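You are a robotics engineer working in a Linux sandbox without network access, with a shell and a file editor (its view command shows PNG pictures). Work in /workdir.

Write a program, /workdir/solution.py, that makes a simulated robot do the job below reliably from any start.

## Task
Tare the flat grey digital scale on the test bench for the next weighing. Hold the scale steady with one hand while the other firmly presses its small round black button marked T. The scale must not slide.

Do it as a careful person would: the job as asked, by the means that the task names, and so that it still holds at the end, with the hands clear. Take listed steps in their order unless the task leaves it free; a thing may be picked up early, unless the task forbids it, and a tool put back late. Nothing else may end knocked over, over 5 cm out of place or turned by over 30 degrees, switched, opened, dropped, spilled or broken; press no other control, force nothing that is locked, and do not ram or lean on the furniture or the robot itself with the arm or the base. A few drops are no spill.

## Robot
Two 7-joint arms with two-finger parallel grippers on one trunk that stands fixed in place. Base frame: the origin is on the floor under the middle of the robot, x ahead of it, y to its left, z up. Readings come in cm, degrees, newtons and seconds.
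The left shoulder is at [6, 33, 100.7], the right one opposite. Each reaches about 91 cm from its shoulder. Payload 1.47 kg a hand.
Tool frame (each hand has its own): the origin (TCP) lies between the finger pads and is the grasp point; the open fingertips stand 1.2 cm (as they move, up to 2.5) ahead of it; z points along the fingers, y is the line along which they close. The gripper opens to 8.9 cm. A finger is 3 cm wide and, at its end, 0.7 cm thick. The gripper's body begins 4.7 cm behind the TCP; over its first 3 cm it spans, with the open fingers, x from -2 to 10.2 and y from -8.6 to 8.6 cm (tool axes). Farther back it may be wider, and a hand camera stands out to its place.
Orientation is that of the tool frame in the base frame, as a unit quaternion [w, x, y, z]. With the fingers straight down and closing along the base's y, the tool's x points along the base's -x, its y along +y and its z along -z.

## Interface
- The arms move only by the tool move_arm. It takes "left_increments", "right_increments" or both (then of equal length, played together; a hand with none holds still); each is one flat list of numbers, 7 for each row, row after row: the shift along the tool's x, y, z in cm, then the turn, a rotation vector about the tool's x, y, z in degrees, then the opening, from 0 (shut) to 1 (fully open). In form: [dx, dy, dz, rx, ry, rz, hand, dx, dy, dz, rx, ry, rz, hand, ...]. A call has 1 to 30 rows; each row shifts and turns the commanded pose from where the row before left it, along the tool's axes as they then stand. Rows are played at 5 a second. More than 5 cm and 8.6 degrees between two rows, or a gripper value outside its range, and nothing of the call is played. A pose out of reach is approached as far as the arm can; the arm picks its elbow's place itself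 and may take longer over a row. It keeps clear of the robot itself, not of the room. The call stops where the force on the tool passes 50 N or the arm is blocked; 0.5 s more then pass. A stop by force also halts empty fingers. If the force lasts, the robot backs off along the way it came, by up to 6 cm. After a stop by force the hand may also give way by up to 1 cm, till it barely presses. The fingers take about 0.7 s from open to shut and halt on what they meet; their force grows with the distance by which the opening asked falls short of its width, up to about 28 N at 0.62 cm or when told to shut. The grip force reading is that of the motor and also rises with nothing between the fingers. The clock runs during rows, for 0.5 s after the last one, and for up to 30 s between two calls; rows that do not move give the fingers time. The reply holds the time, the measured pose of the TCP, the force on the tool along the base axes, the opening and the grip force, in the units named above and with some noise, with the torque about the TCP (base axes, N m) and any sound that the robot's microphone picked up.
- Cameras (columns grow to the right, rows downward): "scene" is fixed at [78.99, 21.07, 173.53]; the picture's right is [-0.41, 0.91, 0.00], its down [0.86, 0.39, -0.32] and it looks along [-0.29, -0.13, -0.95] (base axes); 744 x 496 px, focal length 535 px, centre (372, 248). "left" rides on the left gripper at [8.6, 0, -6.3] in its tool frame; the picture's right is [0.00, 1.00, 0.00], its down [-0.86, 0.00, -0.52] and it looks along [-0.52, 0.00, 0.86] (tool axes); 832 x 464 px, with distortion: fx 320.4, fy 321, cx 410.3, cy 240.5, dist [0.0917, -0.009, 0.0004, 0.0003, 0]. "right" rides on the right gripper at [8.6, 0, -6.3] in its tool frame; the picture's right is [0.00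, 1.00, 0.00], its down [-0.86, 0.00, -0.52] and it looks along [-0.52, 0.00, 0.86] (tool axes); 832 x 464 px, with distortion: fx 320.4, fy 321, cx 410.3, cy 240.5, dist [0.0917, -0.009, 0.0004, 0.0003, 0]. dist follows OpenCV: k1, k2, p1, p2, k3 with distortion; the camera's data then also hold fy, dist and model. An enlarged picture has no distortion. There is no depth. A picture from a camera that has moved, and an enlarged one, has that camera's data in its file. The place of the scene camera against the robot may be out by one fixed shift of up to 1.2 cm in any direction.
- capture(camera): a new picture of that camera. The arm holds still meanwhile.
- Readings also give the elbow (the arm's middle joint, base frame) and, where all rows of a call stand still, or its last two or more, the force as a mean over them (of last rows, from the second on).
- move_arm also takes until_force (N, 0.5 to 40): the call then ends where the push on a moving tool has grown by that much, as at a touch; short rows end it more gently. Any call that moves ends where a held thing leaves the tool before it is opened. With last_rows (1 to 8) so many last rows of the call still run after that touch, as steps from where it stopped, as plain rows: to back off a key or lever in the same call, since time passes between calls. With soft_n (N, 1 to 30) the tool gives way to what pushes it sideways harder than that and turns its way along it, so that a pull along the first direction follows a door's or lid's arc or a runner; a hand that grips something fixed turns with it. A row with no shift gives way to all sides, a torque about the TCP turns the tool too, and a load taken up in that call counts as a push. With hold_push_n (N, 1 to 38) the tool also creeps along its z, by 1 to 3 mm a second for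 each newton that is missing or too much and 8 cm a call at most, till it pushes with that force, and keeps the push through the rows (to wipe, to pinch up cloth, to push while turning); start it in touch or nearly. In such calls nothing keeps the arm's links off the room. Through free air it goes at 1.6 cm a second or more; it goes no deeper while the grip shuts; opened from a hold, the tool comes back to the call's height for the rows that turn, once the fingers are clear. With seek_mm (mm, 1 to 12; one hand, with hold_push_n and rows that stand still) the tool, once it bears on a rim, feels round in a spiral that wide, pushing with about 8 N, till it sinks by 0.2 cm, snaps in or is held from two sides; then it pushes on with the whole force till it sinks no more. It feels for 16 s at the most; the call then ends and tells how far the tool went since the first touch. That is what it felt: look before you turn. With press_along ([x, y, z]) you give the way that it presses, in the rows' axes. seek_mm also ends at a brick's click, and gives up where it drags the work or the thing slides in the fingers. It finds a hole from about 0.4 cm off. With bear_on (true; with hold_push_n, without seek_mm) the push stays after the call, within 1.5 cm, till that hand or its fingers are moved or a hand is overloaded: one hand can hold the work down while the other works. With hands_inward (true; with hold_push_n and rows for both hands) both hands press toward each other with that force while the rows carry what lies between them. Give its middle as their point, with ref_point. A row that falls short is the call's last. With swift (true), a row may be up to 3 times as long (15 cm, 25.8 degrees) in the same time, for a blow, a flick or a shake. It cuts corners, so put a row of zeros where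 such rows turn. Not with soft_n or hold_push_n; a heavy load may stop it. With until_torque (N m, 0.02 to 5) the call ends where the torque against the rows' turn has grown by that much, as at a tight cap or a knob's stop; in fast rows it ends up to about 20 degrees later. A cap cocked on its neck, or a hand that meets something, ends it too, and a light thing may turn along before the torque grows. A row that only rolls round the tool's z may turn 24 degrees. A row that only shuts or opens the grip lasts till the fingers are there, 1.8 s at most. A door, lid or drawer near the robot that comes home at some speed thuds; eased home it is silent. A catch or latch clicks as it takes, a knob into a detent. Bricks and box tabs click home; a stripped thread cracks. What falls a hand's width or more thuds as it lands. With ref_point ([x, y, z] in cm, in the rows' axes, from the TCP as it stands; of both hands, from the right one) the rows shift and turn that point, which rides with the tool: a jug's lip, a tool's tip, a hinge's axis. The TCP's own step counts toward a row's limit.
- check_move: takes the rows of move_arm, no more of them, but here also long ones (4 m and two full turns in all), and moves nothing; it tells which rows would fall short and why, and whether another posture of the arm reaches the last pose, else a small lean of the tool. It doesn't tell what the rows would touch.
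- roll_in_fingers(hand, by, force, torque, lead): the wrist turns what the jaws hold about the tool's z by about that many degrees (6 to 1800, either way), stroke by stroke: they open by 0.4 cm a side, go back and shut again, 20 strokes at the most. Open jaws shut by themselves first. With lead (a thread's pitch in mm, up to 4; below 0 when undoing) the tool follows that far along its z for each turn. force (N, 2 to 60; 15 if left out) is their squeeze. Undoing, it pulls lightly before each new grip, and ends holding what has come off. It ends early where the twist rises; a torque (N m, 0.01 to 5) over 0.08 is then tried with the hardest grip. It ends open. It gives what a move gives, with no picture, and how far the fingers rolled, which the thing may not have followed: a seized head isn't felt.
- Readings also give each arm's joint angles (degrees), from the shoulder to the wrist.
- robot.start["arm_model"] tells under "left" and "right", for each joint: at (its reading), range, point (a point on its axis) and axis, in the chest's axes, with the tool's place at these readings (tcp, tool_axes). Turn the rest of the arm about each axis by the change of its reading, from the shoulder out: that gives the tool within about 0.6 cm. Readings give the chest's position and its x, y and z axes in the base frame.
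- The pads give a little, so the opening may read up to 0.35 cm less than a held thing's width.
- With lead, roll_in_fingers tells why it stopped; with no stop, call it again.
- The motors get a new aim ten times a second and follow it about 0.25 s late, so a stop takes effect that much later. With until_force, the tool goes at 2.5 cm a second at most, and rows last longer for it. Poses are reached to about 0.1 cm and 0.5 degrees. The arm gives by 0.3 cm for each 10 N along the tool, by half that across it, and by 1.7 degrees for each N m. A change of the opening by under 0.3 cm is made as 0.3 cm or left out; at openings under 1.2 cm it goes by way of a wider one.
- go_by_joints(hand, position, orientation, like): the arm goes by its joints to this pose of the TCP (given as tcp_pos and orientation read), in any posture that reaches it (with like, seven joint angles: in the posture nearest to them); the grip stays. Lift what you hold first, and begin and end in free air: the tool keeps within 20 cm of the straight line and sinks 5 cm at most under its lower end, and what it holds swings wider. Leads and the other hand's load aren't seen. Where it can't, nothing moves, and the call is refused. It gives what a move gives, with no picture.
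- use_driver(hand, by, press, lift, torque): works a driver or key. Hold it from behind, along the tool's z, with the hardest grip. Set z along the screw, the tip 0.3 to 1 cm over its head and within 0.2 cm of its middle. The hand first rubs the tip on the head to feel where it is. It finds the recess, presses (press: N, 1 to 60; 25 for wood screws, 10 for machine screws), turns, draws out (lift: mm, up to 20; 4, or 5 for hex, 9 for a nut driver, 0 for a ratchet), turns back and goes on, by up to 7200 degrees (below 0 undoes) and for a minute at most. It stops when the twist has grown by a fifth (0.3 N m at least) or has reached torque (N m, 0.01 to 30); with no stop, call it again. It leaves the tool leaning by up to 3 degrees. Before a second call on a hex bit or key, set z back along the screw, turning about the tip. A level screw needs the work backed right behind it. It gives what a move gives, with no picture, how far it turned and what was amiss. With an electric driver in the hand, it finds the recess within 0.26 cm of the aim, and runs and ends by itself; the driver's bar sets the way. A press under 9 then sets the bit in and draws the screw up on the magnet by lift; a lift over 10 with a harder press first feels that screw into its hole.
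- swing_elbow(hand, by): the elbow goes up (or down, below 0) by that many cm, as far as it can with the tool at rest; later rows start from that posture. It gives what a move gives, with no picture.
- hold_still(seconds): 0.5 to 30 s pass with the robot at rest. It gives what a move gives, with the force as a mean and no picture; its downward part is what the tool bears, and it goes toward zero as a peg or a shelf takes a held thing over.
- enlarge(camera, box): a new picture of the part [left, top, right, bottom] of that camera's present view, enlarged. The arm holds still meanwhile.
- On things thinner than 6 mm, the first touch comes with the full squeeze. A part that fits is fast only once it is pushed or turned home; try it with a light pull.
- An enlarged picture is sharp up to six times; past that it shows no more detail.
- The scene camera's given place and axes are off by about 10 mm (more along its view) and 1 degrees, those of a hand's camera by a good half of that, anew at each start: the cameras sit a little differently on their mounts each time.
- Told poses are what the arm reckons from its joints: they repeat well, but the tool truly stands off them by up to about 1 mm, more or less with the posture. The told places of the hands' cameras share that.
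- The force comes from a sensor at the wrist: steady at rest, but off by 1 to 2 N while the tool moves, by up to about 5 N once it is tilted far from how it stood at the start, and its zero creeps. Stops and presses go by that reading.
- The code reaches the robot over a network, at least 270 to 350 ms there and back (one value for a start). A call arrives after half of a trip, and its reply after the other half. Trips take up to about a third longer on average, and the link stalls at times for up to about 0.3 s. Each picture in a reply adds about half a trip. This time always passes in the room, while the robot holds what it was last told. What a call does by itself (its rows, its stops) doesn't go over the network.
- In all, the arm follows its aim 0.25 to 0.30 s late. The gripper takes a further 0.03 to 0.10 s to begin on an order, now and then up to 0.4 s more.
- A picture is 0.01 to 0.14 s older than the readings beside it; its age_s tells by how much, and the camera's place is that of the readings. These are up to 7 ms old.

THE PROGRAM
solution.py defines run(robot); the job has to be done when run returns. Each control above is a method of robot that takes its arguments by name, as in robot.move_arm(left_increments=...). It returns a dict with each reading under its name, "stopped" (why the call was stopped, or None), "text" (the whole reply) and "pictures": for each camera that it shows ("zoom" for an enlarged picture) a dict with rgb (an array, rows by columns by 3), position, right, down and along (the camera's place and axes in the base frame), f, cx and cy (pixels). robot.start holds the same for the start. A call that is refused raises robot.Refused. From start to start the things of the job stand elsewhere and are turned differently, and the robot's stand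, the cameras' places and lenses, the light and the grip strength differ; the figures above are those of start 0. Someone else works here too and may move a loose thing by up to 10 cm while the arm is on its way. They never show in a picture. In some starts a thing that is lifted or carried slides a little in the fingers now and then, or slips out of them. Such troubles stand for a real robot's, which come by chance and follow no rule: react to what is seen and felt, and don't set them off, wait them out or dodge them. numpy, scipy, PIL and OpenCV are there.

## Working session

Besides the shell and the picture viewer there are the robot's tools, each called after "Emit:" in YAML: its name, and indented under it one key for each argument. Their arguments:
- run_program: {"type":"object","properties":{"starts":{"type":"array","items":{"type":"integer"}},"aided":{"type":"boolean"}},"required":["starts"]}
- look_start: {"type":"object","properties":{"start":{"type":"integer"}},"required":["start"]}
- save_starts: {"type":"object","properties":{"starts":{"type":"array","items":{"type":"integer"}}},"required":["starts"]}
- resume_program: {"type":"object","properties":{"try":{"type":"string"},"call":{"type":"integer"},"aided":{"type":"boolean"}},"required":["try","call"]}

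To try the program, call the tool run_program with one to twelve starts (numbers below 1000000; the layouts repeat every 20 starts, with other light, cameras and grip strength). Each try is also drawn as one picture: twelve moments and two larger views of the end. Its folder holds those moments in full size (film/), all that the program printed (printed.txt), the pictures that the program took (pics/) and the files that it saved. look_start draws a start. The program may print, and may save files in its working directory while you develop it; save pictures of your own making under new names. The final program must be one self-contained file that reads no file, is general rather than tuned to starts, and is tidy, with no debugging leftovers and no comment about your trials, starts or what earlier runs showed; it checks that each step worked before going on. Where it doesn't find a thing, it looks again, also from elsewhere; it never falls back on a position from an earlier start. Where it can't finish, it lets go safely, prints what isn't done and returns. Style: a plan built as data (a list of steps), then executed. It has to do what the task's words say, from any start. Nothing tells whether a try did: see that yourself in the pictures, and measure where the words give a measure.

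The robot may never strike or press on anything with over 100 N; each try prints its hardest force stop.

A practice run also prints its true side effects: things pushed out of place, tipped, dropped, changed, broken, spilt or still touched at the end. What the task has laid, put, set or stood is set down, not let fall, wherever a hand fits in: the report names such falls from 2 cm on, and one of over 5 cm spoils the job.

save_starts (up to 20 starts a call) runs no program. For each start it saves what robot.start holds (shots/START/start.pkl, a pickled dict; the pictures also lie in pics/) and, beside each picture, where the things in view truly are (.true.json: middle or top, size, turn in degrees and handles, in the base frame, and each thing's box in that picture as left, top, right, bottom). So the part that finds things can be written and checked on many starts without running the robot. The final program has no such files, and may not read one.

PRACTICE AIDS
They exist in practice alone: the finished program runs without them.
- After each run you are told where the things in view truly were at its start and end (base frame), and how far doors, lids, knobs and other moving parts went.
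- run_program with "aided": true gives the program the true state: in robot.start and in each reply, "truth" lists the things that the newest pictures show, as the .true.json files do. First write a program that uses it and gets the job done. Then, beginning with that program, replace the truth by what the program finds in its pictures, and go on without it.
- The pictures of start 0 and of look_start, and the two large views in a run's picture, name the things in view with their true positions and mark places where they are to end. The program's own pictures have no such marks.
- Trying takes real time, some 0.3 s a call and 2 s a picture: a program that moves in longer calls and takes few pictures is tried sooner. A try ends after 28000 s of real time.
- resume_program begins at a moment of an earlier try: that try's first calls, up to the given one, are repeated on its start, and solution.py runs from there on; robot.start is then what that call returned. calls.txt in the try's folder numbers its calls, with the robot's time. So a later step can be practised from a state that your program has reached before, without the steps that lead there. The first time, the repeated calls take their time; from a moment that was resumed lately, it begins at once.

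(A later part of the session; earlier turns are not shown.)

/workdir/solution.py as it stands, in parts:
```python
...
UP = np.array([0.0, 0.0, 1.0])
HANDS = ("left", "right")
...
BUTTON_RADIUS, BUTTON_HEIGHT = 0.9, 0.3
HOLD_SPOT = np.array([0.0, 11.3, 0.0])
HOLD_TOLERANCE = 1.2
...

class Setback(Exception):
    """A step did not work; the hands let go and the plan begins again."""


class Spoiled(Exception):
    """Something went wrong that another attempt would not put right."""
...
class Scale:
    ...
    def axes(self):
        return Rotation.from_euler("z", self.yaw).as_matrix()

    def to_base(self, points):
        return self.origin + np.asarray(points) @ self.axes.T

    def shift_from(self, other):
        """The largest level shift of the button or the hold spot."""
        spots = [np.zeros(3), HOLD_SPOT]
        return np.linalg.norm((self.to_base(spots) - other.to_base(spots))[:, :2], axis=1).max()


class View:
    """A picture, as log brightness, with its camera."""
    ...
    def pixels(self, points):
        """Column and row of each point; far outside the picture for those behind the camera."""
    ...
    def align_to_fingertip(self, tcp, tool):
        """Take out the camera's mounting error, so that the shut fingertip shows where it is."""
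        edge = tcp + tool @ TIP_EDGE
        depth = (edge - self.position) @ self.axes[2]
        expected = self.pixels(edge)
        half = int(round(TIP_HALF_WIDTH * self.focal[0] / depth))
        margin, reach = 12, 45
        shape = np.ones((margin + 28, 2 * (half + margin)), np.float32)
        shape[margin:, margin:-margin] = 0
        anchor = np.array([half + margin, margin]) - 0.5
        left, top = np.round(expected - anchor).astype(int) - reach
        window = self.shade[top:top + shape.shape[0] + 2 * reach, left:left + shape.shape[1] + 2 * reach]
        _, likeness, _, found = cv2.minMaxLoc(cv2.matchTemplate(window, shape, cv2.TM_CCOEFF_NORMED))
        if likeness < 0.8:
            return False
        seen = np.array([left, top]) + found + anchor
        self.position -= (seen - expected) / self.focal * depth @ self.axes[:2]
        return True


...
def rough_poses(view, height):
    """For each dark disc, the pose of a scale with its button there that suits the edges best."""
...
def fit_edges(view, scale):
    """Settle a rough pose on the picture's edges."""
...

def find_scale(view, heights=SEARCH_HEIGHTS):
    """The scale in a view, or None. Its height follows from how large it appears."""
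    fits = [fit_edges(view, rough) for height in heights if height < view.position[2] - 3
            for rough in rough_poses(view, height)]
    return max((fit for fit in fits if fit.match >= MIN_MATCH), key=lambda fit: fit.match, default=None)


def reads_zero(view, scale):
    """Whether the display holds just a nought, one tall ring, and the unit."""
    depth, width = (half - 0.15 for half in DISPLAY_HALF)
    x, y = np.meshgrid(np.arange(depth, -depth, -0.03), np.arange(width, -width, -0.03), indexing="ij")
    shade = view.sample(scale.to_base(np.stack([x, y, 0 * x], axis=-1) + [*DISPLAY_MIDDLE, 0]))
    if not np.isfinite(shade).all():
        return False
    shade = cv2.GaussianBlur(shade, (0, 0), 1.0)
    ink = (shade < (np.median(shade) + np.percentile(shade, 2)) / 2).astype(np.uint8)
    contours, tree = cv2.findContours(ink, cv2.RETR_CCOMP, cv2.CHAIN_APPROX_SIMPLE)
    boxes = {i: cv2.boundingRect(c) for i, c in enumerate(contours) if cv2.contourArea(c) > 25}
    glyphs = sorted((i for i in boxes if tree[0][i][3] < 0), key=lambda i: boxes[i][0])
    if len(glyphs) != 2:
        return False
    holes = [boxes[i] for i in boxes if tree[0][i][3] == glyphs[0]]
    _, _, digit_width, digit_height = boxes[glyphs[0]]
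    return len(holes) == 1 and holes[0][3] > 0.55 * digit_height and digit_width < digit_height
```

```bash
cd /workdir && python3 - <<'EOF'
import sys,pickle,glob,numpy as np,cv2
sys.path.insert(0,'/workdir'); import solution as S
t=[]
for f in sorted(glob.glob('/workdir/runs/007_*/log.pkl')):
    L=pickle.load(open(f,'rb'))
    for n in('look_left','look_right','hover_right','press_right'):
        e=L[n]; v=S.View(e['pic']); p,R=e['pose']; print(f[-16:-8],n,np.round(R.T@(v.position-p),2),np.round((v.axes@R).ravel(),3))
        im=cv2.resize(e['pic']['rgb'][220:400,320:500,::-1],None,fx=2,fy=2,interpolation=cv2.INTER_CUBIC).copy()
        for col in((0,0,255),(0,255,0)):
            for y in(-.7,.7):
                q=(v.pixels(p+R@np.array([1.4,y,2.5]))+.5-[320,220])*2; cv2.circle(im,tuple(int(a) for a in q),3,col,1)
            v.align_to_fingertip(p,R)
        t.append(im)
cv2.imwrite('pics/a.png',np.vstack([np.hstack(t[i:i+4]) for i in range(0,len(t),4)]))
EOF
```

```text
_start12 look_left [ 8.62 -0.03 -6.33] [ 0.     1.     0.    -0.856  0.    -0.517 -0.517 -0.     0.856]
_start12 look_right [ 8.51  0.08 -6.2 ] [ 0.001  1.    -0.001 -0.857  0.    -0.516 -0.516  0.001  0.857]
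_start12 hover_right [ 8.53  0.08 -6.2 ] [-0.001  1.    -0.    -0.856 -0.001 -0.517 -0.517 -0.     0.856]
_start12 press_right [ 8.55  0.09 -6.22] [ 0.001  1.     0.001 -0.856  0.001 -0.517 -0.517 -0.     0.856]
_start18 look_left [ 8.6  -0.01 -6.29] [ 0.001  1.    -0.    -0.855  0.001 -0.519 -0.519  0.001  0.855]
_start18 look_right [ 8.64  0.15 -6.27] [ 0.001  1.     0.001 -0.856  0.001 -0.517 -0.517 -0.     0.856]
_start18 hover_right [ 8.68  0.09 -6.29] [ 0.001  1.     0.    -0.856  0.001 -0.517 -0.517  0.     0.856]
_start18 press_right [ 8.64  0.07 -6.29] [ 0.003  1.    -0.    -0.856  0.002 -0.517 -0.517  0.001  0.856]
7_start4 look_left [ 8.61 -0.   -6.3 ] [ 0.     1.    -0.    -0.855 -0.    -0.519 -0.519  0.     0.855]
7_start4 look_right [ 8.64  0.07 -6.26] [ 0.001  1.    -0.003 -0.856 -0.001 -0.517 -0.517  0.003  0.856]
7_start4 hover_right [ 8.62  0.09 -6.28] [ 0.     1.    -0.001 -0.855 -0.    -0.518 -0.518  0.001  0.855]
7_start4 press_right [ 8.64  0.06 -6.26] [ 0.     1.    -0.002 -0.855 -0.001 -0.518 -0.518  0.002  0.855]
7_start7 look_left [ 8.59 -0.03 -6.36] [-0.001  1.     0.007 -0.853  0.003 -0.522 -0.522 -0.006  0.853]
7_start7 look_right [ 8.67  0.05 -6.3 ] [-0.001  1.    -0.001 -0.855 -0.001 -0.518 -0.518 -0.     0.855]
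7_start7 hover_right [ 8.72  0.07 -6.19] [-0.002  1.     0.    -0.856 -0.002 -0.517 -0.517 -0.001  0.856]
7_start7 press_right [ 8.67  0.12 -6.27] [-0.003  1.    -0.001 -0.856 -0.003 -0.517 -0.517 -0.001  0.856]
```

View /workdir/pics/a.png

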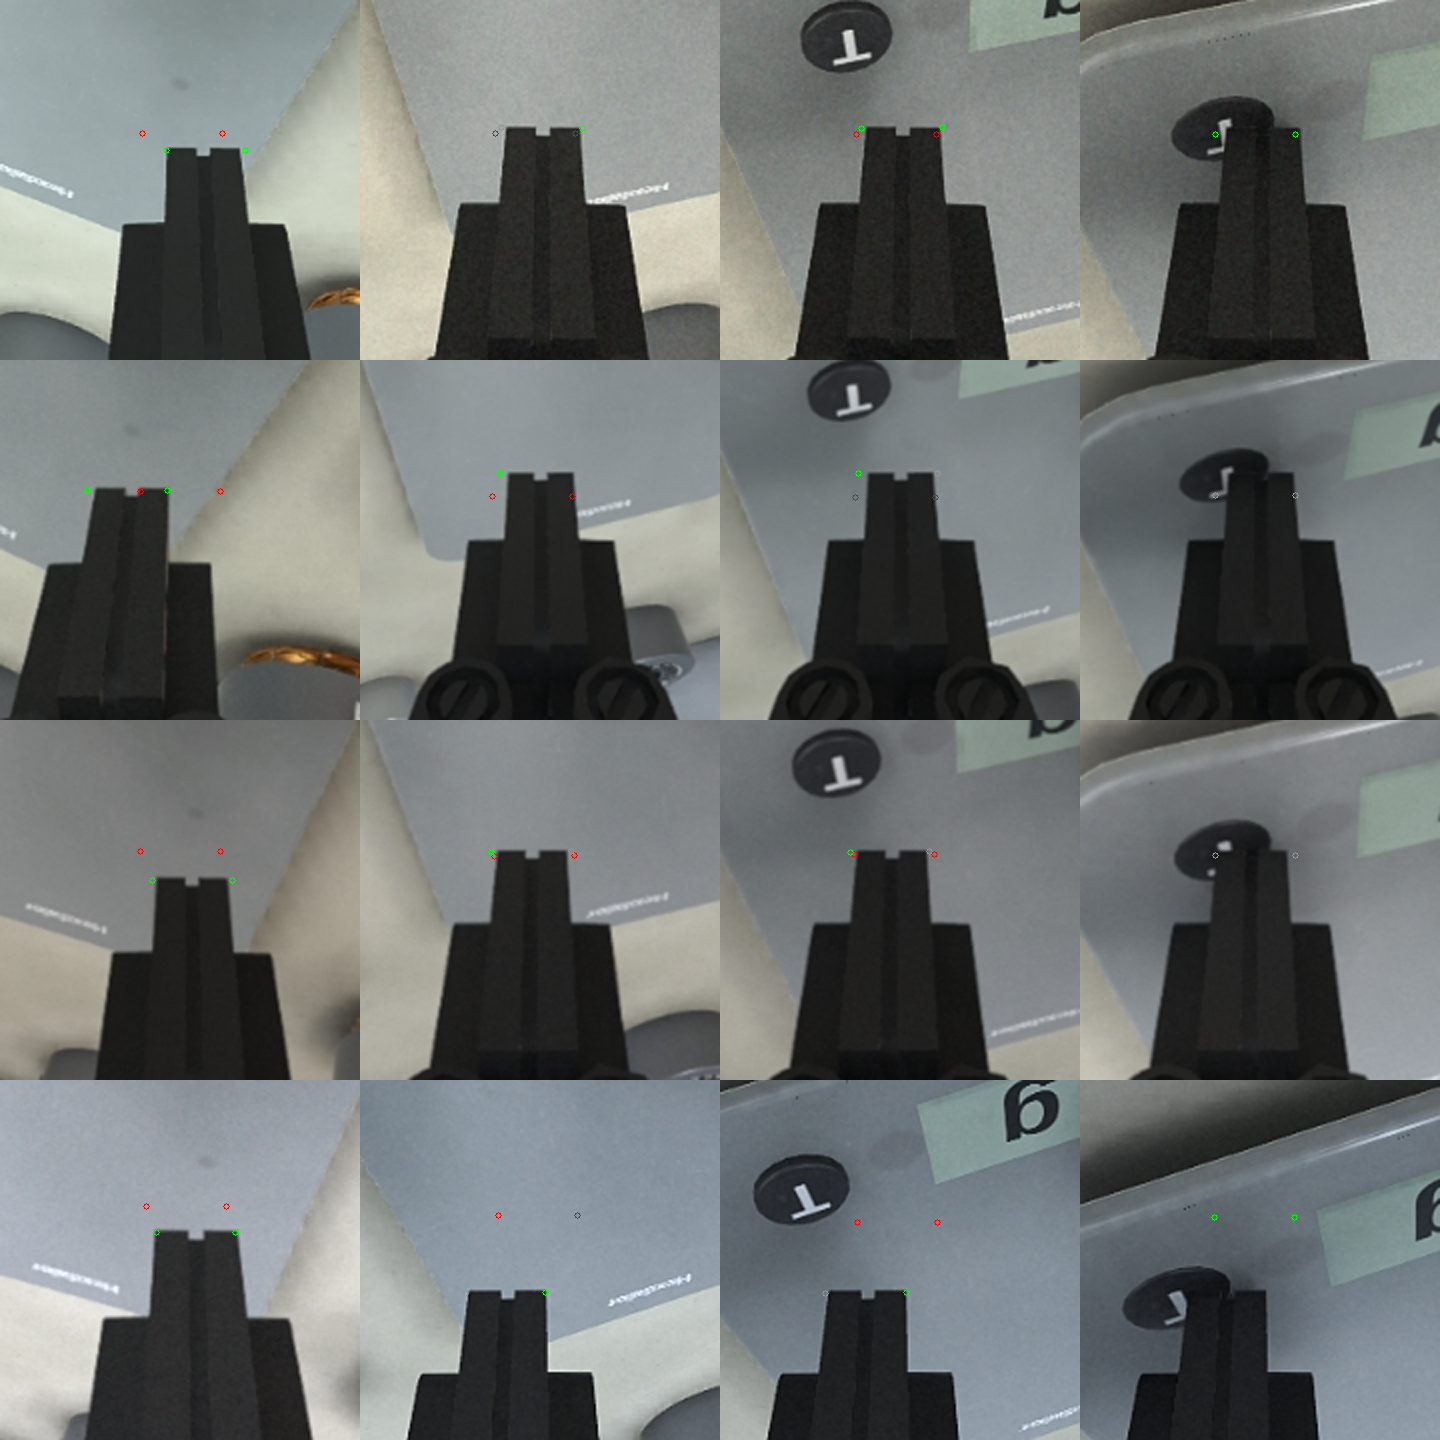

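```bash
cd /workdir && python3 - <<'EOF'
s=open('solution.py').read()
old=s[s.index('HOLD_SPOT = '):s.index('class Setback')]
new='''HOLD_SPOT, HOLD_TOLERANCE = np.array([0.2, 11.3, 0.0]), 1.5

# Where a scale is searched for, and how well it must match from afar and from close by.
SEARCH_X, SEARCH_Y, SEARCH_Z = (25.0, 110.0), (-65.0, 65.0), (70.0, 102.0)
GRID = 0.15
FAR_MATCH, CLOSE_MATCH = 0.58, 0.4
# Places for the left fingertip from which to look round; the right one mirrors them.
LOOKOUTS = [(48.0, 14.0, 112.0), (52.0, 30.0, 112.0), (62.0, 14.0, 112.0)]

# The shut fingers in the tool frame: a corner of their end, and the edge that the camera sees.
TIP_CORNER = np.array([1.3, 0.6, 2.5])
TIP_EDGE, TIP_HALF_WIDTH = np.array([1.4, 0.0, 2.5]), 0.68

LOOK_HEIGHT, NEAR_HEIGHT, AIM_HEIGHT = 11.0, 3.2, 2.3
TOUCH_FORCE, HOLD_FORCE, PRESS_FORCE = 3.0, 10.0, 15.0
PUSH_BACK = 0.0
MAX_SLIDE = 0.4
TRIES = 4


'''
s=s.replace(old,new).replace('margin, reach = 12, 45','margin, reach = 12, 70')
old=s[s.index('def find_scale'):s.index('def reads_zero')]
new='''def find_scale(view, low, high, least_match):
    """The scale with its top between two heights, or None. Its apparent size gives the height."""
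    farthest, nearest = view.position[2] - low, max(view.position[2] - high, 3.0)
    depths = np.geomspace(nearest, farthest, 2 + int(np.log(farthest / nearest) / 0.2))
    fits = [fit_edges(view, rough) for depth in depths
            for rough in rough_poses(view, view.position[2] - depth)]
    return best_of(fit for fit in fits if fit.match >= least_match and low < fit.origin[2] < high)


def best_of(fits):
    return max((fit for fit in fits if fit), key=lambda fit: fit.match, default=None)


'''
s=s.replace(old,new)
s+='''

# ---------------------------------------------------------------- moving


def lowest_corner(tool):
    """From the TCP to the corner of the shut fingers that a leaning hand touches with."""
    return tool @ (TIP_CORNER * [-np.sign(tool[2, 0]), -np.sign(tool[2, 1]), 1])


def rows_between(start, goal, count):
    """Rows that take the shut hand straight from one pose to another."""
    tool, rows = start[1], []
    shift = (goal[0] - start[0]) / count
    turn = Rotation.from_matrix(tool.T @ goal[1]).as_rotvec() / count
    for _ in range(count):
        rows.append([*(tool.T @ shift), *np.degrees(turn), 0.0])
        tool = tool @ Rotation.from_rotvec(turn).as_matrix()
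    return np.array(rows)


def gap(start, goal):
    """The distance and the angle in degrees between two poses."""
    return np.linalg.norm(goal[0] - start[0]), np.degrees(Rotation.from_matrix(start[1].T @ goal[1]).magnitude())


class Arms:
    """Both arms, with their newest readings."""

    def __init__(self, robot):
        self.robot = robot
        self.readings = robot.start
        self.home = {hand: self.pose(hand) for hand in HANDS}
        self.shoulders = {hand: np.add(robot.start["chest position"], robot.start["arm_model"][hand]["point"][0])
                          for hand in HANDS}

    def pose(self, hand):
        w, x, y, z = self.readings[f"{hand}_orientation"]
        return np.array(self.readings[f"{hand}_tcp_pos"], float), Rotation.from_quat([x, y, z, w]).as_matrix()

    def fingertip(self, hand):
        tcp, tool = self.pose(hand)
        return tcp + lowest_corner(tool)

    def push(self, hand):
        return self.readings[f"{hand}_force"][2]

    def pose_at(self, hand, point):
        """A pose with the fingertip at a point: leaning clear of the other hand, and more when far out."""
        side = 1 if hand == "left" else -1
        x, y, _ = point - self.shoulders[hand]
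        bearing = np.degrees(np.arctan2(y, x))
        heading = np.radians(-side * max(-side * bearing, 35.0))
        tilt = np.radians(np.interp(np.hypot(x, y), [72.0, 84.0], [20.0, 36.0]))
        lean = Rotation.from_rotvec(tilt * np.array([np.sin(heading), -np.cos(heading), 0.0]))
        # This turn about the fingers keeps the last wrist joint away from its stop.
        swivel = Rotation.from_euler("z", side * max(side * bearing + 40.0, -10.0), degrees=True)
        tool = (lean * swivel).as_matrix() @ np.diag([-1.0, 1.0, -1.0])
        return point - lowest_corner(tool), tool

    def travel(self, goals, step, **options):
        """Play straight paths to the poses; tell why they were cut short, if they were."""
        gaps = [gap(self.pose(hand), goal) for hand, goal in goals.items()]
        count = 1 + int(max(max(distance / step, angle / 6.0) for distance, angle in gaps))
        rows = {hand: rows_between(self.pose(hand), goal, count) for hand, goal in goals.items()}
        for first in range(0, count, 30):
            part = {f"{hand}_increments": rows[hand][first:first + 30].ravel().tolist() for hand in rows}
            self.readings = self.robot.move_arm(**part, **options)
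            if self.readings["stopped"]:
                break
        return self.readings["stopped"]

    def reach(self, points, step=2.5):
        """Bring fingertips to points through free air."""
        goals = {hand: self.pose_at(hand, point) for hand, point in points.items()}
        for _ in range(3):
            stopped = self.travel(goals, step)
            if stopped:
                raise Setback(stopped)
            if all(np.linalg.norm(self.fingertip(hand) - point) < 0.3 for hand, point in points.items()):
                return
        raise Setback("a hand did not reach its place")

    def shift(self, hand, by, step, **options):
        tcp, tool = self.pose(hand)
        return self.travel({hand: (tcp + by, tool)}, step, **options)

    def bear_down(self, hand, force, rows, **options):
        """Push straight down with a steady force."""
        tool = self.pose(hand)[1]
        way = -UP - PUSH_BACK * (tool[:, 2] - tool[2, 2] * UP)
        self.readings = self.robot.move_arm(**{f"{hand}_increments": [0.0] * (7 * rows)}, hold_push_n=force,
                                            press_along=(tool.T @ way / np.linalg.norm(way)).tolist(), **options)
        if self.readings["stopped"]:
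            raise Setback(self.readings["stopped"])

    def view(self, camera):
        return View(self.robot.capture(camera=camera)["pictures"][camera])


# ---------------------------------------------------------------- the job


class Job:
    """The steps of the plan. Each checks its own result and raises if that is wrong."""

    def __init__(self, robot):
        self.arms = Arms(robot)
        self.holder, self.presser = HANDS
        self.scale = None
        self.touched_height = None
        self.resting = None

    def over_spots(self, height):
        return {self.holder: self.scale.to_base(HOLD_SPOT) + height * UP,
                self.presser: self.scale.origin + height * UP}

    def sightings(self, doubt):
        """The scale as each hand's camera sees it from close by, with that view."""
        height = self.scale.origin[2]
        for hand in (self.presser, self.holder):
            view, (tcp, tool) = self.arms.view(hand), self.arms.pose(hand)
            if not view.align_to_fingertip(tcp, tool):
                continue
            scale = find_scale(view, height - doubt, height + doubt, CLOSE_MATCH)
            if scale is None:
                continue
            if self.touched_height is not None:
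                # The fingertip cannot show an error along the line of sight to it; the touch does.
                sight = tcp + tool @ TIP_EDGE - view.position
                error = sight * (self.touched_height - scale.origin[2]) / sight[2]
                scale.origin, view.position = scale.origin + error, view.position + error
            yield scale, view

    def look_closely(self, doubt=2.5):
        """Update the scale's place and tell by how much it changed."""
        for scale, _ in self.sightings(doubt):
            before, self.scale = self.scale, scale
            return scale.shift_from(before)
        raise Setback("the hand cameras do not show the scale")

    def find(self):
        self.touched_height = None
        for lookout in [None] + LOOKOUTS:
            if lookout:
                self.arms.reach({"left": np.array(lookout), "right": np.array(lookout) * [1, -1, 1]})
            found = best_of(find_scale(self.arms.view(camera), *SEARCH_Z, FAR_MATCH) for camera in ("scene", *HANDS))
            if found:
                self.scale = found
                return
        raise Setback("no camera shows the scale")

    def approach(self):
        """Come down in two stages, and go back up if the scale is not where it was."""
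        for _ in range(TRIES):
            spot_is_left = self.scale.axes[1, 1] > 0
            self.holder, self.presser = HANDS if spot_is_left else HANDS[::-1]
            self.arms.reach(self.over_spots(LOOK_HEIGHT))
            if self.look_closely(doubt=7.0) > 4.0:
                continue
            self.arms.reach(self.over_spots(NEAR_HEIGHT), step=1.5)
            if self.look_closely() < 1.0:
                return
            self.let_go()
        raise Setback("the scale does not stay in one place")

    def touch(self):
        way = self.scale.to_base(HOLD_SPOT) - self.arms.fingertip(self.holder)
        self.arms.shift(self.holder, way + 2.0 * UP, step=1.0)
        if not self.arms.shift(self.holder, -4.0 * UP, step=0.2, until_force=TOUCH_FORCE):
            raise Setback("the holding hand met nothing")
        self.touched_height = self.arms.fingertip(self.holder)[2]
        self.look_closely()
        if np.linalg.norm(self.arms.fingertip(self.holder) - self.scale.to_base(HOLD_SPOT)) > HOLD_TOLERANCE:
            raise Setback("the holding hand is not on the strip beside the display")
        self.resting = self.scale, self.arms.fingertip(self.presser)

    def hold(self):
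        self.arms.bear_down(self.holder, HOLD_FORCE, rows=8, bear_on=True)
        self.check_hold()
        if abs(self.arms.fingertip(self.holder)[2] - self.touched_height) > 0.4:
            raise Setback("the holding hand sank after its first touch")

    def check_hold(self):
        if self.arms.push(self.holder) < 0.6 * HOLD_FORCE:
            raise Setback("the scale is not held down")

    def aim(self):
        for _ in range(TRIES):
            self.arms.reach({self.presser: self.scale.origin + AIM_HEIGHT * UP}, step=1.0)
            if self.look_closely() < 0.35:
                break
        if self.scale.shift_from(self.resting[0]) > HOLD_TOLERANCE:
            raise Setback("the scale is no longer where it was taken hold of")

    def press(self):
        self.arms.reach({self.presser: self.scale.origin + (BUTTON_HEIGHT + 0.5) * UP}, step=0.5)
        self.check_hold()
        self.arms.bear_down(self.presser, PRESS_FORCE, rows=12)
        self.check_hold()
        if "click" not in str(self.arms.readings.get("heard")):
            raise Setback("the button did not click")
        if self.arms.push(self.presser) < 0.7 * PRESS_FORCE:
            raise Setback("the press was not firm")

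    def let_go(self):
        """Lift the fingers straight up, the holding hand last."""
        for hand in (self.presser, self.holder):
            height = self.arms.fingertip(hand)[2] - self.scale.origin[2] if self.scale else np.inf
            if height < NEAR_HEIGHT - 0.5:
                self.arms.shift(hand, (NEAR_HEIGHT + 0.8 - height) * UP, step=0.6)

    def verify(self):
        before, viewpoint = self.resting
        if max(self.arms.push(hand) for hand in HANDS) > TOUCH_FORCE:
            raise Setback("a hand still bears on something")
        self.arms.reach({self.presser: viewpoint})
        for scale, view in self.sightings(doubt=2.5):
            if reads_zero(view, scale):
                if scale.shift_from(before) > MAX_SLIDE:
                    raise Spoiled(f"it is tared, but lies {scale.shift_from(before):.1f} cm from where it was")
                return
        raise Setback("the display does not show zero")

    def withdraw(self):
        self.let_go()
        raised = {hand: (self.arms.pose(hand)[0] + 6.0 * UP, self.arms.pose(hand)[1]) for hand in HANDS}
        for goals in (raised, self.arms.home):
            self.arms.travel(goals, step=2.5)


PLAN = [
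    ("find the scale", Job.find),
    ("bring both hands over it", Job.approach),
    ("rest one hand beside the display", Job.touch),
    ("hold the scale down", Job.hold),
    ("aim the other hand at the T button", Job.aim),
    ("press the button firmly", Job.press),
    ("let go", Job.let_go),
    ("check the display and the scale's place", Job.verify),
]


def run(robot):
    job = Job(robot)
    for _ in range(TRIES):
        for number, (name, step) in enumerate(PLAN):
            try:
                step(job)
            except (Setback, Spoiled, robot.Refused) as trouble:
                print(f"Could not {name}: {trouble}")
                left, final = PLAN[number:], isinstance(trouble, Spoiled)
                break
        else:
            left, final = [], True
        if final:
            break
        job.let_go()
    job.withdraw()
    print("Not done: " + "; ".join(name for name, _ in left) if left else "The scale is tared and shows 0 g.")
'''
open('dev/main.py','w').write(s)
open('dev/debug.py','w').write('''

_look=Job.look_closely
def _l(self,doubt=2.5):
    r=_look(self,doubt); print('   look',np.round(self.scale.origin,2),round(np.degrees(self.scale.yaw),1),'m%.2f'%self.scale.match,'shift %.2f'%r); return r
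Job.look_closely=_l
def _wrap(name,f):
    def g(job):
        f(job); r=job.arms.readings
        print(name[:12],r['clock'],'| L',np.round(job.arms.fingertip('left'),2),r['left_force'],r['left_joint angles'][6],'| R',np.round(job.arms.fingertip('right'),2),r['right_force'],r['right_joint angles'][6],r.get('heard') or '')
    return g
PLAN=[(n,_wrap(n,f)) for n,f in PLAN]
''')
EOF
cat dev/main.py dev/debug.py > solution.py
```

```text
(no output)
```

Emit:
run_program:
  starts: [7,18,21,29]

```text
start 7: the program ran to its end; ended at 39 s after 21 calls; force stops 0; side effects: none; picture: runs/010_start7/film.png
truly, at the start (base frame, cm): digital scale middle [74.0, -3.0, 88.9], turned -90.0 degrees; digital scale tare button middle [65.4, -8.5, 89.9], slid to -0.0 (shut 0.0, open 0.2); route card middle [65.8, -25.0, 88.0], turned -88.0 degrees; red tray middle [65.8, 19.0, 89.2], turned -90.0 degrees; green tray middle [65.8, 37.0, 89.2], turned -90.0 degrees
truly, at the end (base frame, cm): digital scale middle [74.0, -3.0, 88.9], turned -90.0 degrees; digital scale tare button middle [65.4, -8.5, 89.9], slid to -0.0 (shut 0.0, open 0.2); route card middle [65.8, -25.0, 88.0], turned -88.0 degrees; red tray middle [65.8, 19.0, 89.2], turned -90.0 degrees; green tray middle [65.8, 37.0, 89.2], turned -90.0 degrees
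truly, parts that move: digital scale tare button slides from 0 (shut) to 2 (open) mm: -0 at the start, -0 to 2 on the way, -0 at the end; right bench drawer slides from 0 (shut) to 350 (open) mm: 0 at the start, 0 to 0 on the way, 0 at the end
find the sca 0.0 | L [ 38.08   8.27 107.1 ] [0.0, 0.0, 0.0] -141.4 | R [ 44.84 -25.57 111.12] [0.0, 0.0, 0.0] -140.8 
   look [64.69 -8.46 89.92] -0.3 m0.83 shift 1.49
   look [64.8  -8.47 89.95] -0.9 m0.72 shift 0.22
bring both h 10.1 | L [64.91  2.87 93.12] [0.4, 0.3, 0.1] -148.5 | R [64.66 -8.53 93.14] [-0.5, 0.0, 0.4] -117.8 
   look [65.18 -8.51 89.71] -0.8 m0.68 shift 0.38
rest one han 16.2 | L [65.2   2.75 89.71] [0.3, 0.4, 0.7] -149.3 | R [64.66 -8.53 93.13] [-0.5, 0.1, 0.3] -117.8 
hold the sca 19.7 | L [65.26  2.73 89.7 ] [-3.0, 1.5, 10.0] -149.6 | R [64.64 -8.53 93.15] [-0.4, 0.2, 0.5] -117.8 
   look [65.11 -8.51 89.71] -0.9 m0.63 shift 0.07
aim the othe 21.1 | L [65.26  2.73 89.7 ] [-3.1, 1.6, 10.1] -149.6 | R [65.1  -8.52 92.  ] [-0.4, 0.4, 0.0] -117.4 
press the bu 27.1 | L [65.27  2.74 89.7 ] [-2.1, 1.3, 9.5] -149.6 | R [65.19 -8.53 89.64] [-4.6, -3.6, 15.2] -115.7 click
let go 31.8 | L [65.17  2.8  92.84] [0.3, 0.2, -0.3] -148.4 | R [65.21 -8.43 92.73] [-0.6, 0.1, 0.6] -116.8 
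check the di 33.0 | L [65.16  2.79 92.81] [0.4, 0.3, -0.4] -148.4 | R [64.65 -8.57 93.17] [-0.3, -0.1, 0.2] -116.8 
The scale is tared and shows 0 g.

start 18: the program ran to its end; ended at 40 s after 22 calls; force stops 0; side effects: none; picture: runs/010_start18/film.png
truly, at the start (base frame, cm): digital scale middle [79.0, 12.0, 88.9], turned -90.0 degrees; digital scale tare button middle [70.4, 6.5, 89.9], slid to -0.0 (shut 0.0, open 0.2); red tray middle [70.8, 34.0, 89.2], turned -90.0 degrees; route card middle [70.8, -10.0, 88.0], turned -88.0 degrees
truly, at the end (base frame, cm): digital scale middle [79.0, 12.0, 88.9], turned -90.0 degrees; digital scale tare button middle [70.4, 6.5, 89.9], slid to -0.0 (shut 0.0, open 0.2); red tray middle [70.8, 34.0, 89.2], turned -90.0 degrees; route card middle [70.8, -10.0, 88.0], turned -88.0 degrees
truly, parts that move: digital scale tare button slides from 0 (shut) to 2 (open) mm: -0 at the start, -0 to 2 on the way, -0 at the end; right bench drawer slides from 0 (shut) to 350 (open) mm: 0 at the start, 0 to 0 on the way, 0 at the end
find the sca 0.0 | L [ 41.7   20.07 112.05] [0.0, 0.0, 0.0] -138.9 | R [ 36.81 -13.35 111.88] [0.0, 0.0, 0.0] -140.4 
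   look [71.23  6.57 89.01] -0.0 m0.88 shift 1.18
   look [71.4   6.66 89.04] -0.3 m0.64 shift 0.23
bring both h 10.7 | L [71.47 17.85 92.27] [0.2, -0.3, -0.2] -123.4 | R [71.31  6.53 92.19] [0.1, 1.1, 0.3] -151.1 
   look [70.31  6.56 89.69] -0.3 m0.60 shift 1.09
rest one han 15.7 | L [71.59 17.97 89.69] [-0.1, -0.3, 0.8] -122.4 | R [71.3   6.53 92.2 ] [0.1, 1.1, 0.3] -151.1 
hold the sca 19.0 | L [71.63 17.94 89.68] [-4.4, 1.8, 10.3] -122.3 | R [71.27  6.53 92.22] [0.1, 1.1, 0.3] -151.1 
   look [70.21  6.56 89.69] -0.4 m0.61 shift 0.10
aim the othe 20.2 | L [71.63 17.94 89.68] [-4.5, 1.9, 10.5] -122.4 | R [70.26  6.54 91.95] [-0.6, 1.2, 0.2] -151.3 
press the bu 25.9 | L [71.62 17.94 89.68] [-3.0, 1.6, 9.7] -122.3 | R [70.33  6.57 89.73] [-6.6, -2.9, 15.2] -152.2 click
let go 30.4 | L [71.62 17.96 93.02] [0.0, -0.6, 0.0] -123.0 | R [70.31  6.67 92.21] [0.1, 1.0, 0.1] -150.5 
check the di 31.5 | L [71.62 17.96 92.97] [0.1, -0.3, -0.1] -123.0 | R [71.32  6.56 92.24] [0.2, 1.0, -0.1] -150.4 
The scale is tared and shows 0 g.

start 21: the program ran to its end; ended at 41 s after 22 calls; force stops 0; side effects: none; picture: runs/010_start21/film.png
truly, at the start (base frame, cm): digital scale middle [74.0, 12.0, 88.9], turned -90.0 degrees; digital scale tare button middle [65.4, 6.5, 89.9], slid to -0.0 (shut 0.0, open 0.2); route card middle [65.8, -10.0, 88.0], turned -88.0 degrees; red tray middle [65.8, 34.0, 89.2], turned -90.0 degrees
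truly, at the end (base frame, cm): digital scale middle [74.0, 12.0, 88.9], turned -90.0 degrees; digital scale tare button middle [65.4, 6.5, 89.9], slid to -0.0 (shut 0.0, open 0.2); route card middle [65.8, -10.0, 88.0], turned -88.0 degrees; red tray middle [65.8, 34.0, 89.2], turned -90.0 degrees
truly, parts that move: digital scale tare button slides from 0 (shut) to 2 (open) mm: -0 at the start, -0 to 2 on the way, -0 at the end; right bench drawer slides from 0 (shut) to 350 (open) mm: 0 at the start, 0 to 0 on the way, 0 at the end
find the sca 0.0 | L [ 34.01  19.43 108.55] [0.0, 0.0, 0.0] -140.2 | R [ 37.75  -9.99 109.7 ] [0.0, 0.0, 0.0] -140.6 
   look [66.09  6.49 89.07] -0.1 m0.88 shift 0.58
   look [66.06  6.52 89.16] -0.3 m0.58 shift 0.04
bring both h 11.5 | L [66.33 17.78 92.15] [-0.3, 0.6, 0.0] -162.7 | R [66.09  6.49 92.33] [0.0, 0.0, 0.1] -147.7 
   look [65.27  6.36 89.73] -0.2 m0.56 shift 0.81
rest one han 16.4 | L [66.35 17.88 89.73] [-0.3, 0.1, 0.6] -165.2 | R [66.09  6.49 92.33] [-0.1, -0.1, 0.1] -147.7 
hold the sca 19.9 | L [66.37 17.9  89.71] [-3.6, 1.6, 10.1] -165.6 | R [66.06  6.48 92.35] [0.0, -0.2, 0.1] -147.7 
   look [65.32  6.39 89.73] -0.2 m0.56 shift 0.06
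aim the othe 21.0 | L [66.37 17.9  89.71] [-3.5, 1.3, 10.3] -165.6 | R [65.27  6.38 92.04] [0.3, -0.2, -0.1] -147.5 
press the bu 27.0 | L [66.37 17.9  89.71] [-2.4, 1.5, 9.7] -165.6 | R [65.39  6.41 89.67] [-6.3, -4.1, 15.4] -148.2 click
let go 31.6 | L [66.3  17.82 92.96] [0.3, 0.2, -0.1] -162.1 | R [65.31  6.44 92.29] [0.0, 0.0, -0.1] -147.2 
check the di 32.8 | L [66.3  17.83 92.96] [0.1, 0.0, -0.1] -162.1 | R [66.09  6.38 92.32] [0.3, 0.1, 0.0] -146.6 
The scale is tared and shows 0 g.

start 29: the program ran to its end; ended at 39 s after 21 calls; force stops 0; side effects: none; picture: runs/010_start29/film.png
truly, at the start (base frame, cm): digital scale middle [74.0, 12.0, 88.9], turned -90.0 degrees; digital scale tare button middle [65.4, 6.5, 89.9], slid to -0.0 (shut 0.0, open 0.2); red tray middle [65.8, 34.0, 89.2], turned -90.0 degrees; route card middle [65.8, -10.0, 88.0], turned -88.0 degrees; green tray middle [65.8, 52.0, 89.2], turned -90.0 degrees
truly, at the end (base frame, cm): digital scale middle [74.0, 12.0, 88.9], turned -90.0 degrees; digital scale tare button middle [65.4, 6.5, 89.9], slid to -0.0 (shut 0.0, open 0.2); red tray middle [65.8, 34.0, 89.2], turned -90.0 degrees; route card middle [65.8, -10.0, 88.0], turned -88.0 degrees; green tray middle [65.8, 52.0, 89.2], turned -90.0 degrees
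truly, parts that move: digital scale tare button slides from 0 (shut) to 2 (open) mm: -0 at the start, -0 to 2 on the way, -0 at the end; right bench drawer slides from 0 (shut) to 350 (open) mm: 0 at the start, 0 to 0 on the way, 0 at the end
find the sca 0.0 | L [ 40.21  24.41 109.5 ] [0.0, 0.0, 0.0] -141.4 | R [ 38.48  -7.1  110.63] [0.0, 0.0, 0.0] -141.6 
   look [65.28  6.51 90.12] -0.0 m0.89 shift 1.51
   look [65.3   6.52 89.84] 0.1 m0.55 shift 0.03
bring both h 10.7 | L [65.41 17.82 93.33] [0.4, 0.5, -0.1] -169.8 | R [65.31  6.5  93.32] [0.3, -0.1, 0.1] -141.3 
   look [65.58  6.55 89.67] -0.9 m0.58 shift 0.48
rest one han 16.4 | L [65.55 17.77 89.67] [0.0, 0.1, 0.3] -172.9 | R [65.32  6.5  93.28] [0.4, -0.1, 0.0] -141.3 
hold the sca 19.8 | L [65.6  17.75 89.66] [-4.2, 0.7, 9.2] -173.1 | R [65.29  6.49 93.3 ] [0.4, 0.0, 0.1] -141.3 
   look [65.59  6.56 89.67] -0.6 m0.56 shift 0.05
aim the othe 21.1 | L [65.6  17.75 89.66] [-4.2, 0.9, 9.1] -173.1 | R [65.6   6.61 91.97] [0.5, -0.1, 0.1] -141.3 
press the bu 26.7 | L [65.61 17.75 89.65] [-3.7, 0.8, 9.7] -173.2 | R [65.58  6.56 89.73] [-5.7, -4.8, 15.0] -141.8 click
let go 31.2 | L [65.57 17.79 93.04] [0.3, 0.1, -0.3] -169.9 | R [65.54  6.51 92.26] [0.4, 0.2, 0.0] -141.4 
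check the di 32.5 | L [65.56 17.81 93.01] [0.3, 0.1, -0.4] -169.9 | R [65.33  6.5  93.25] [0.3, -0.2, 0.2] -140.9 
The scale is tared and shows 0 g.
```

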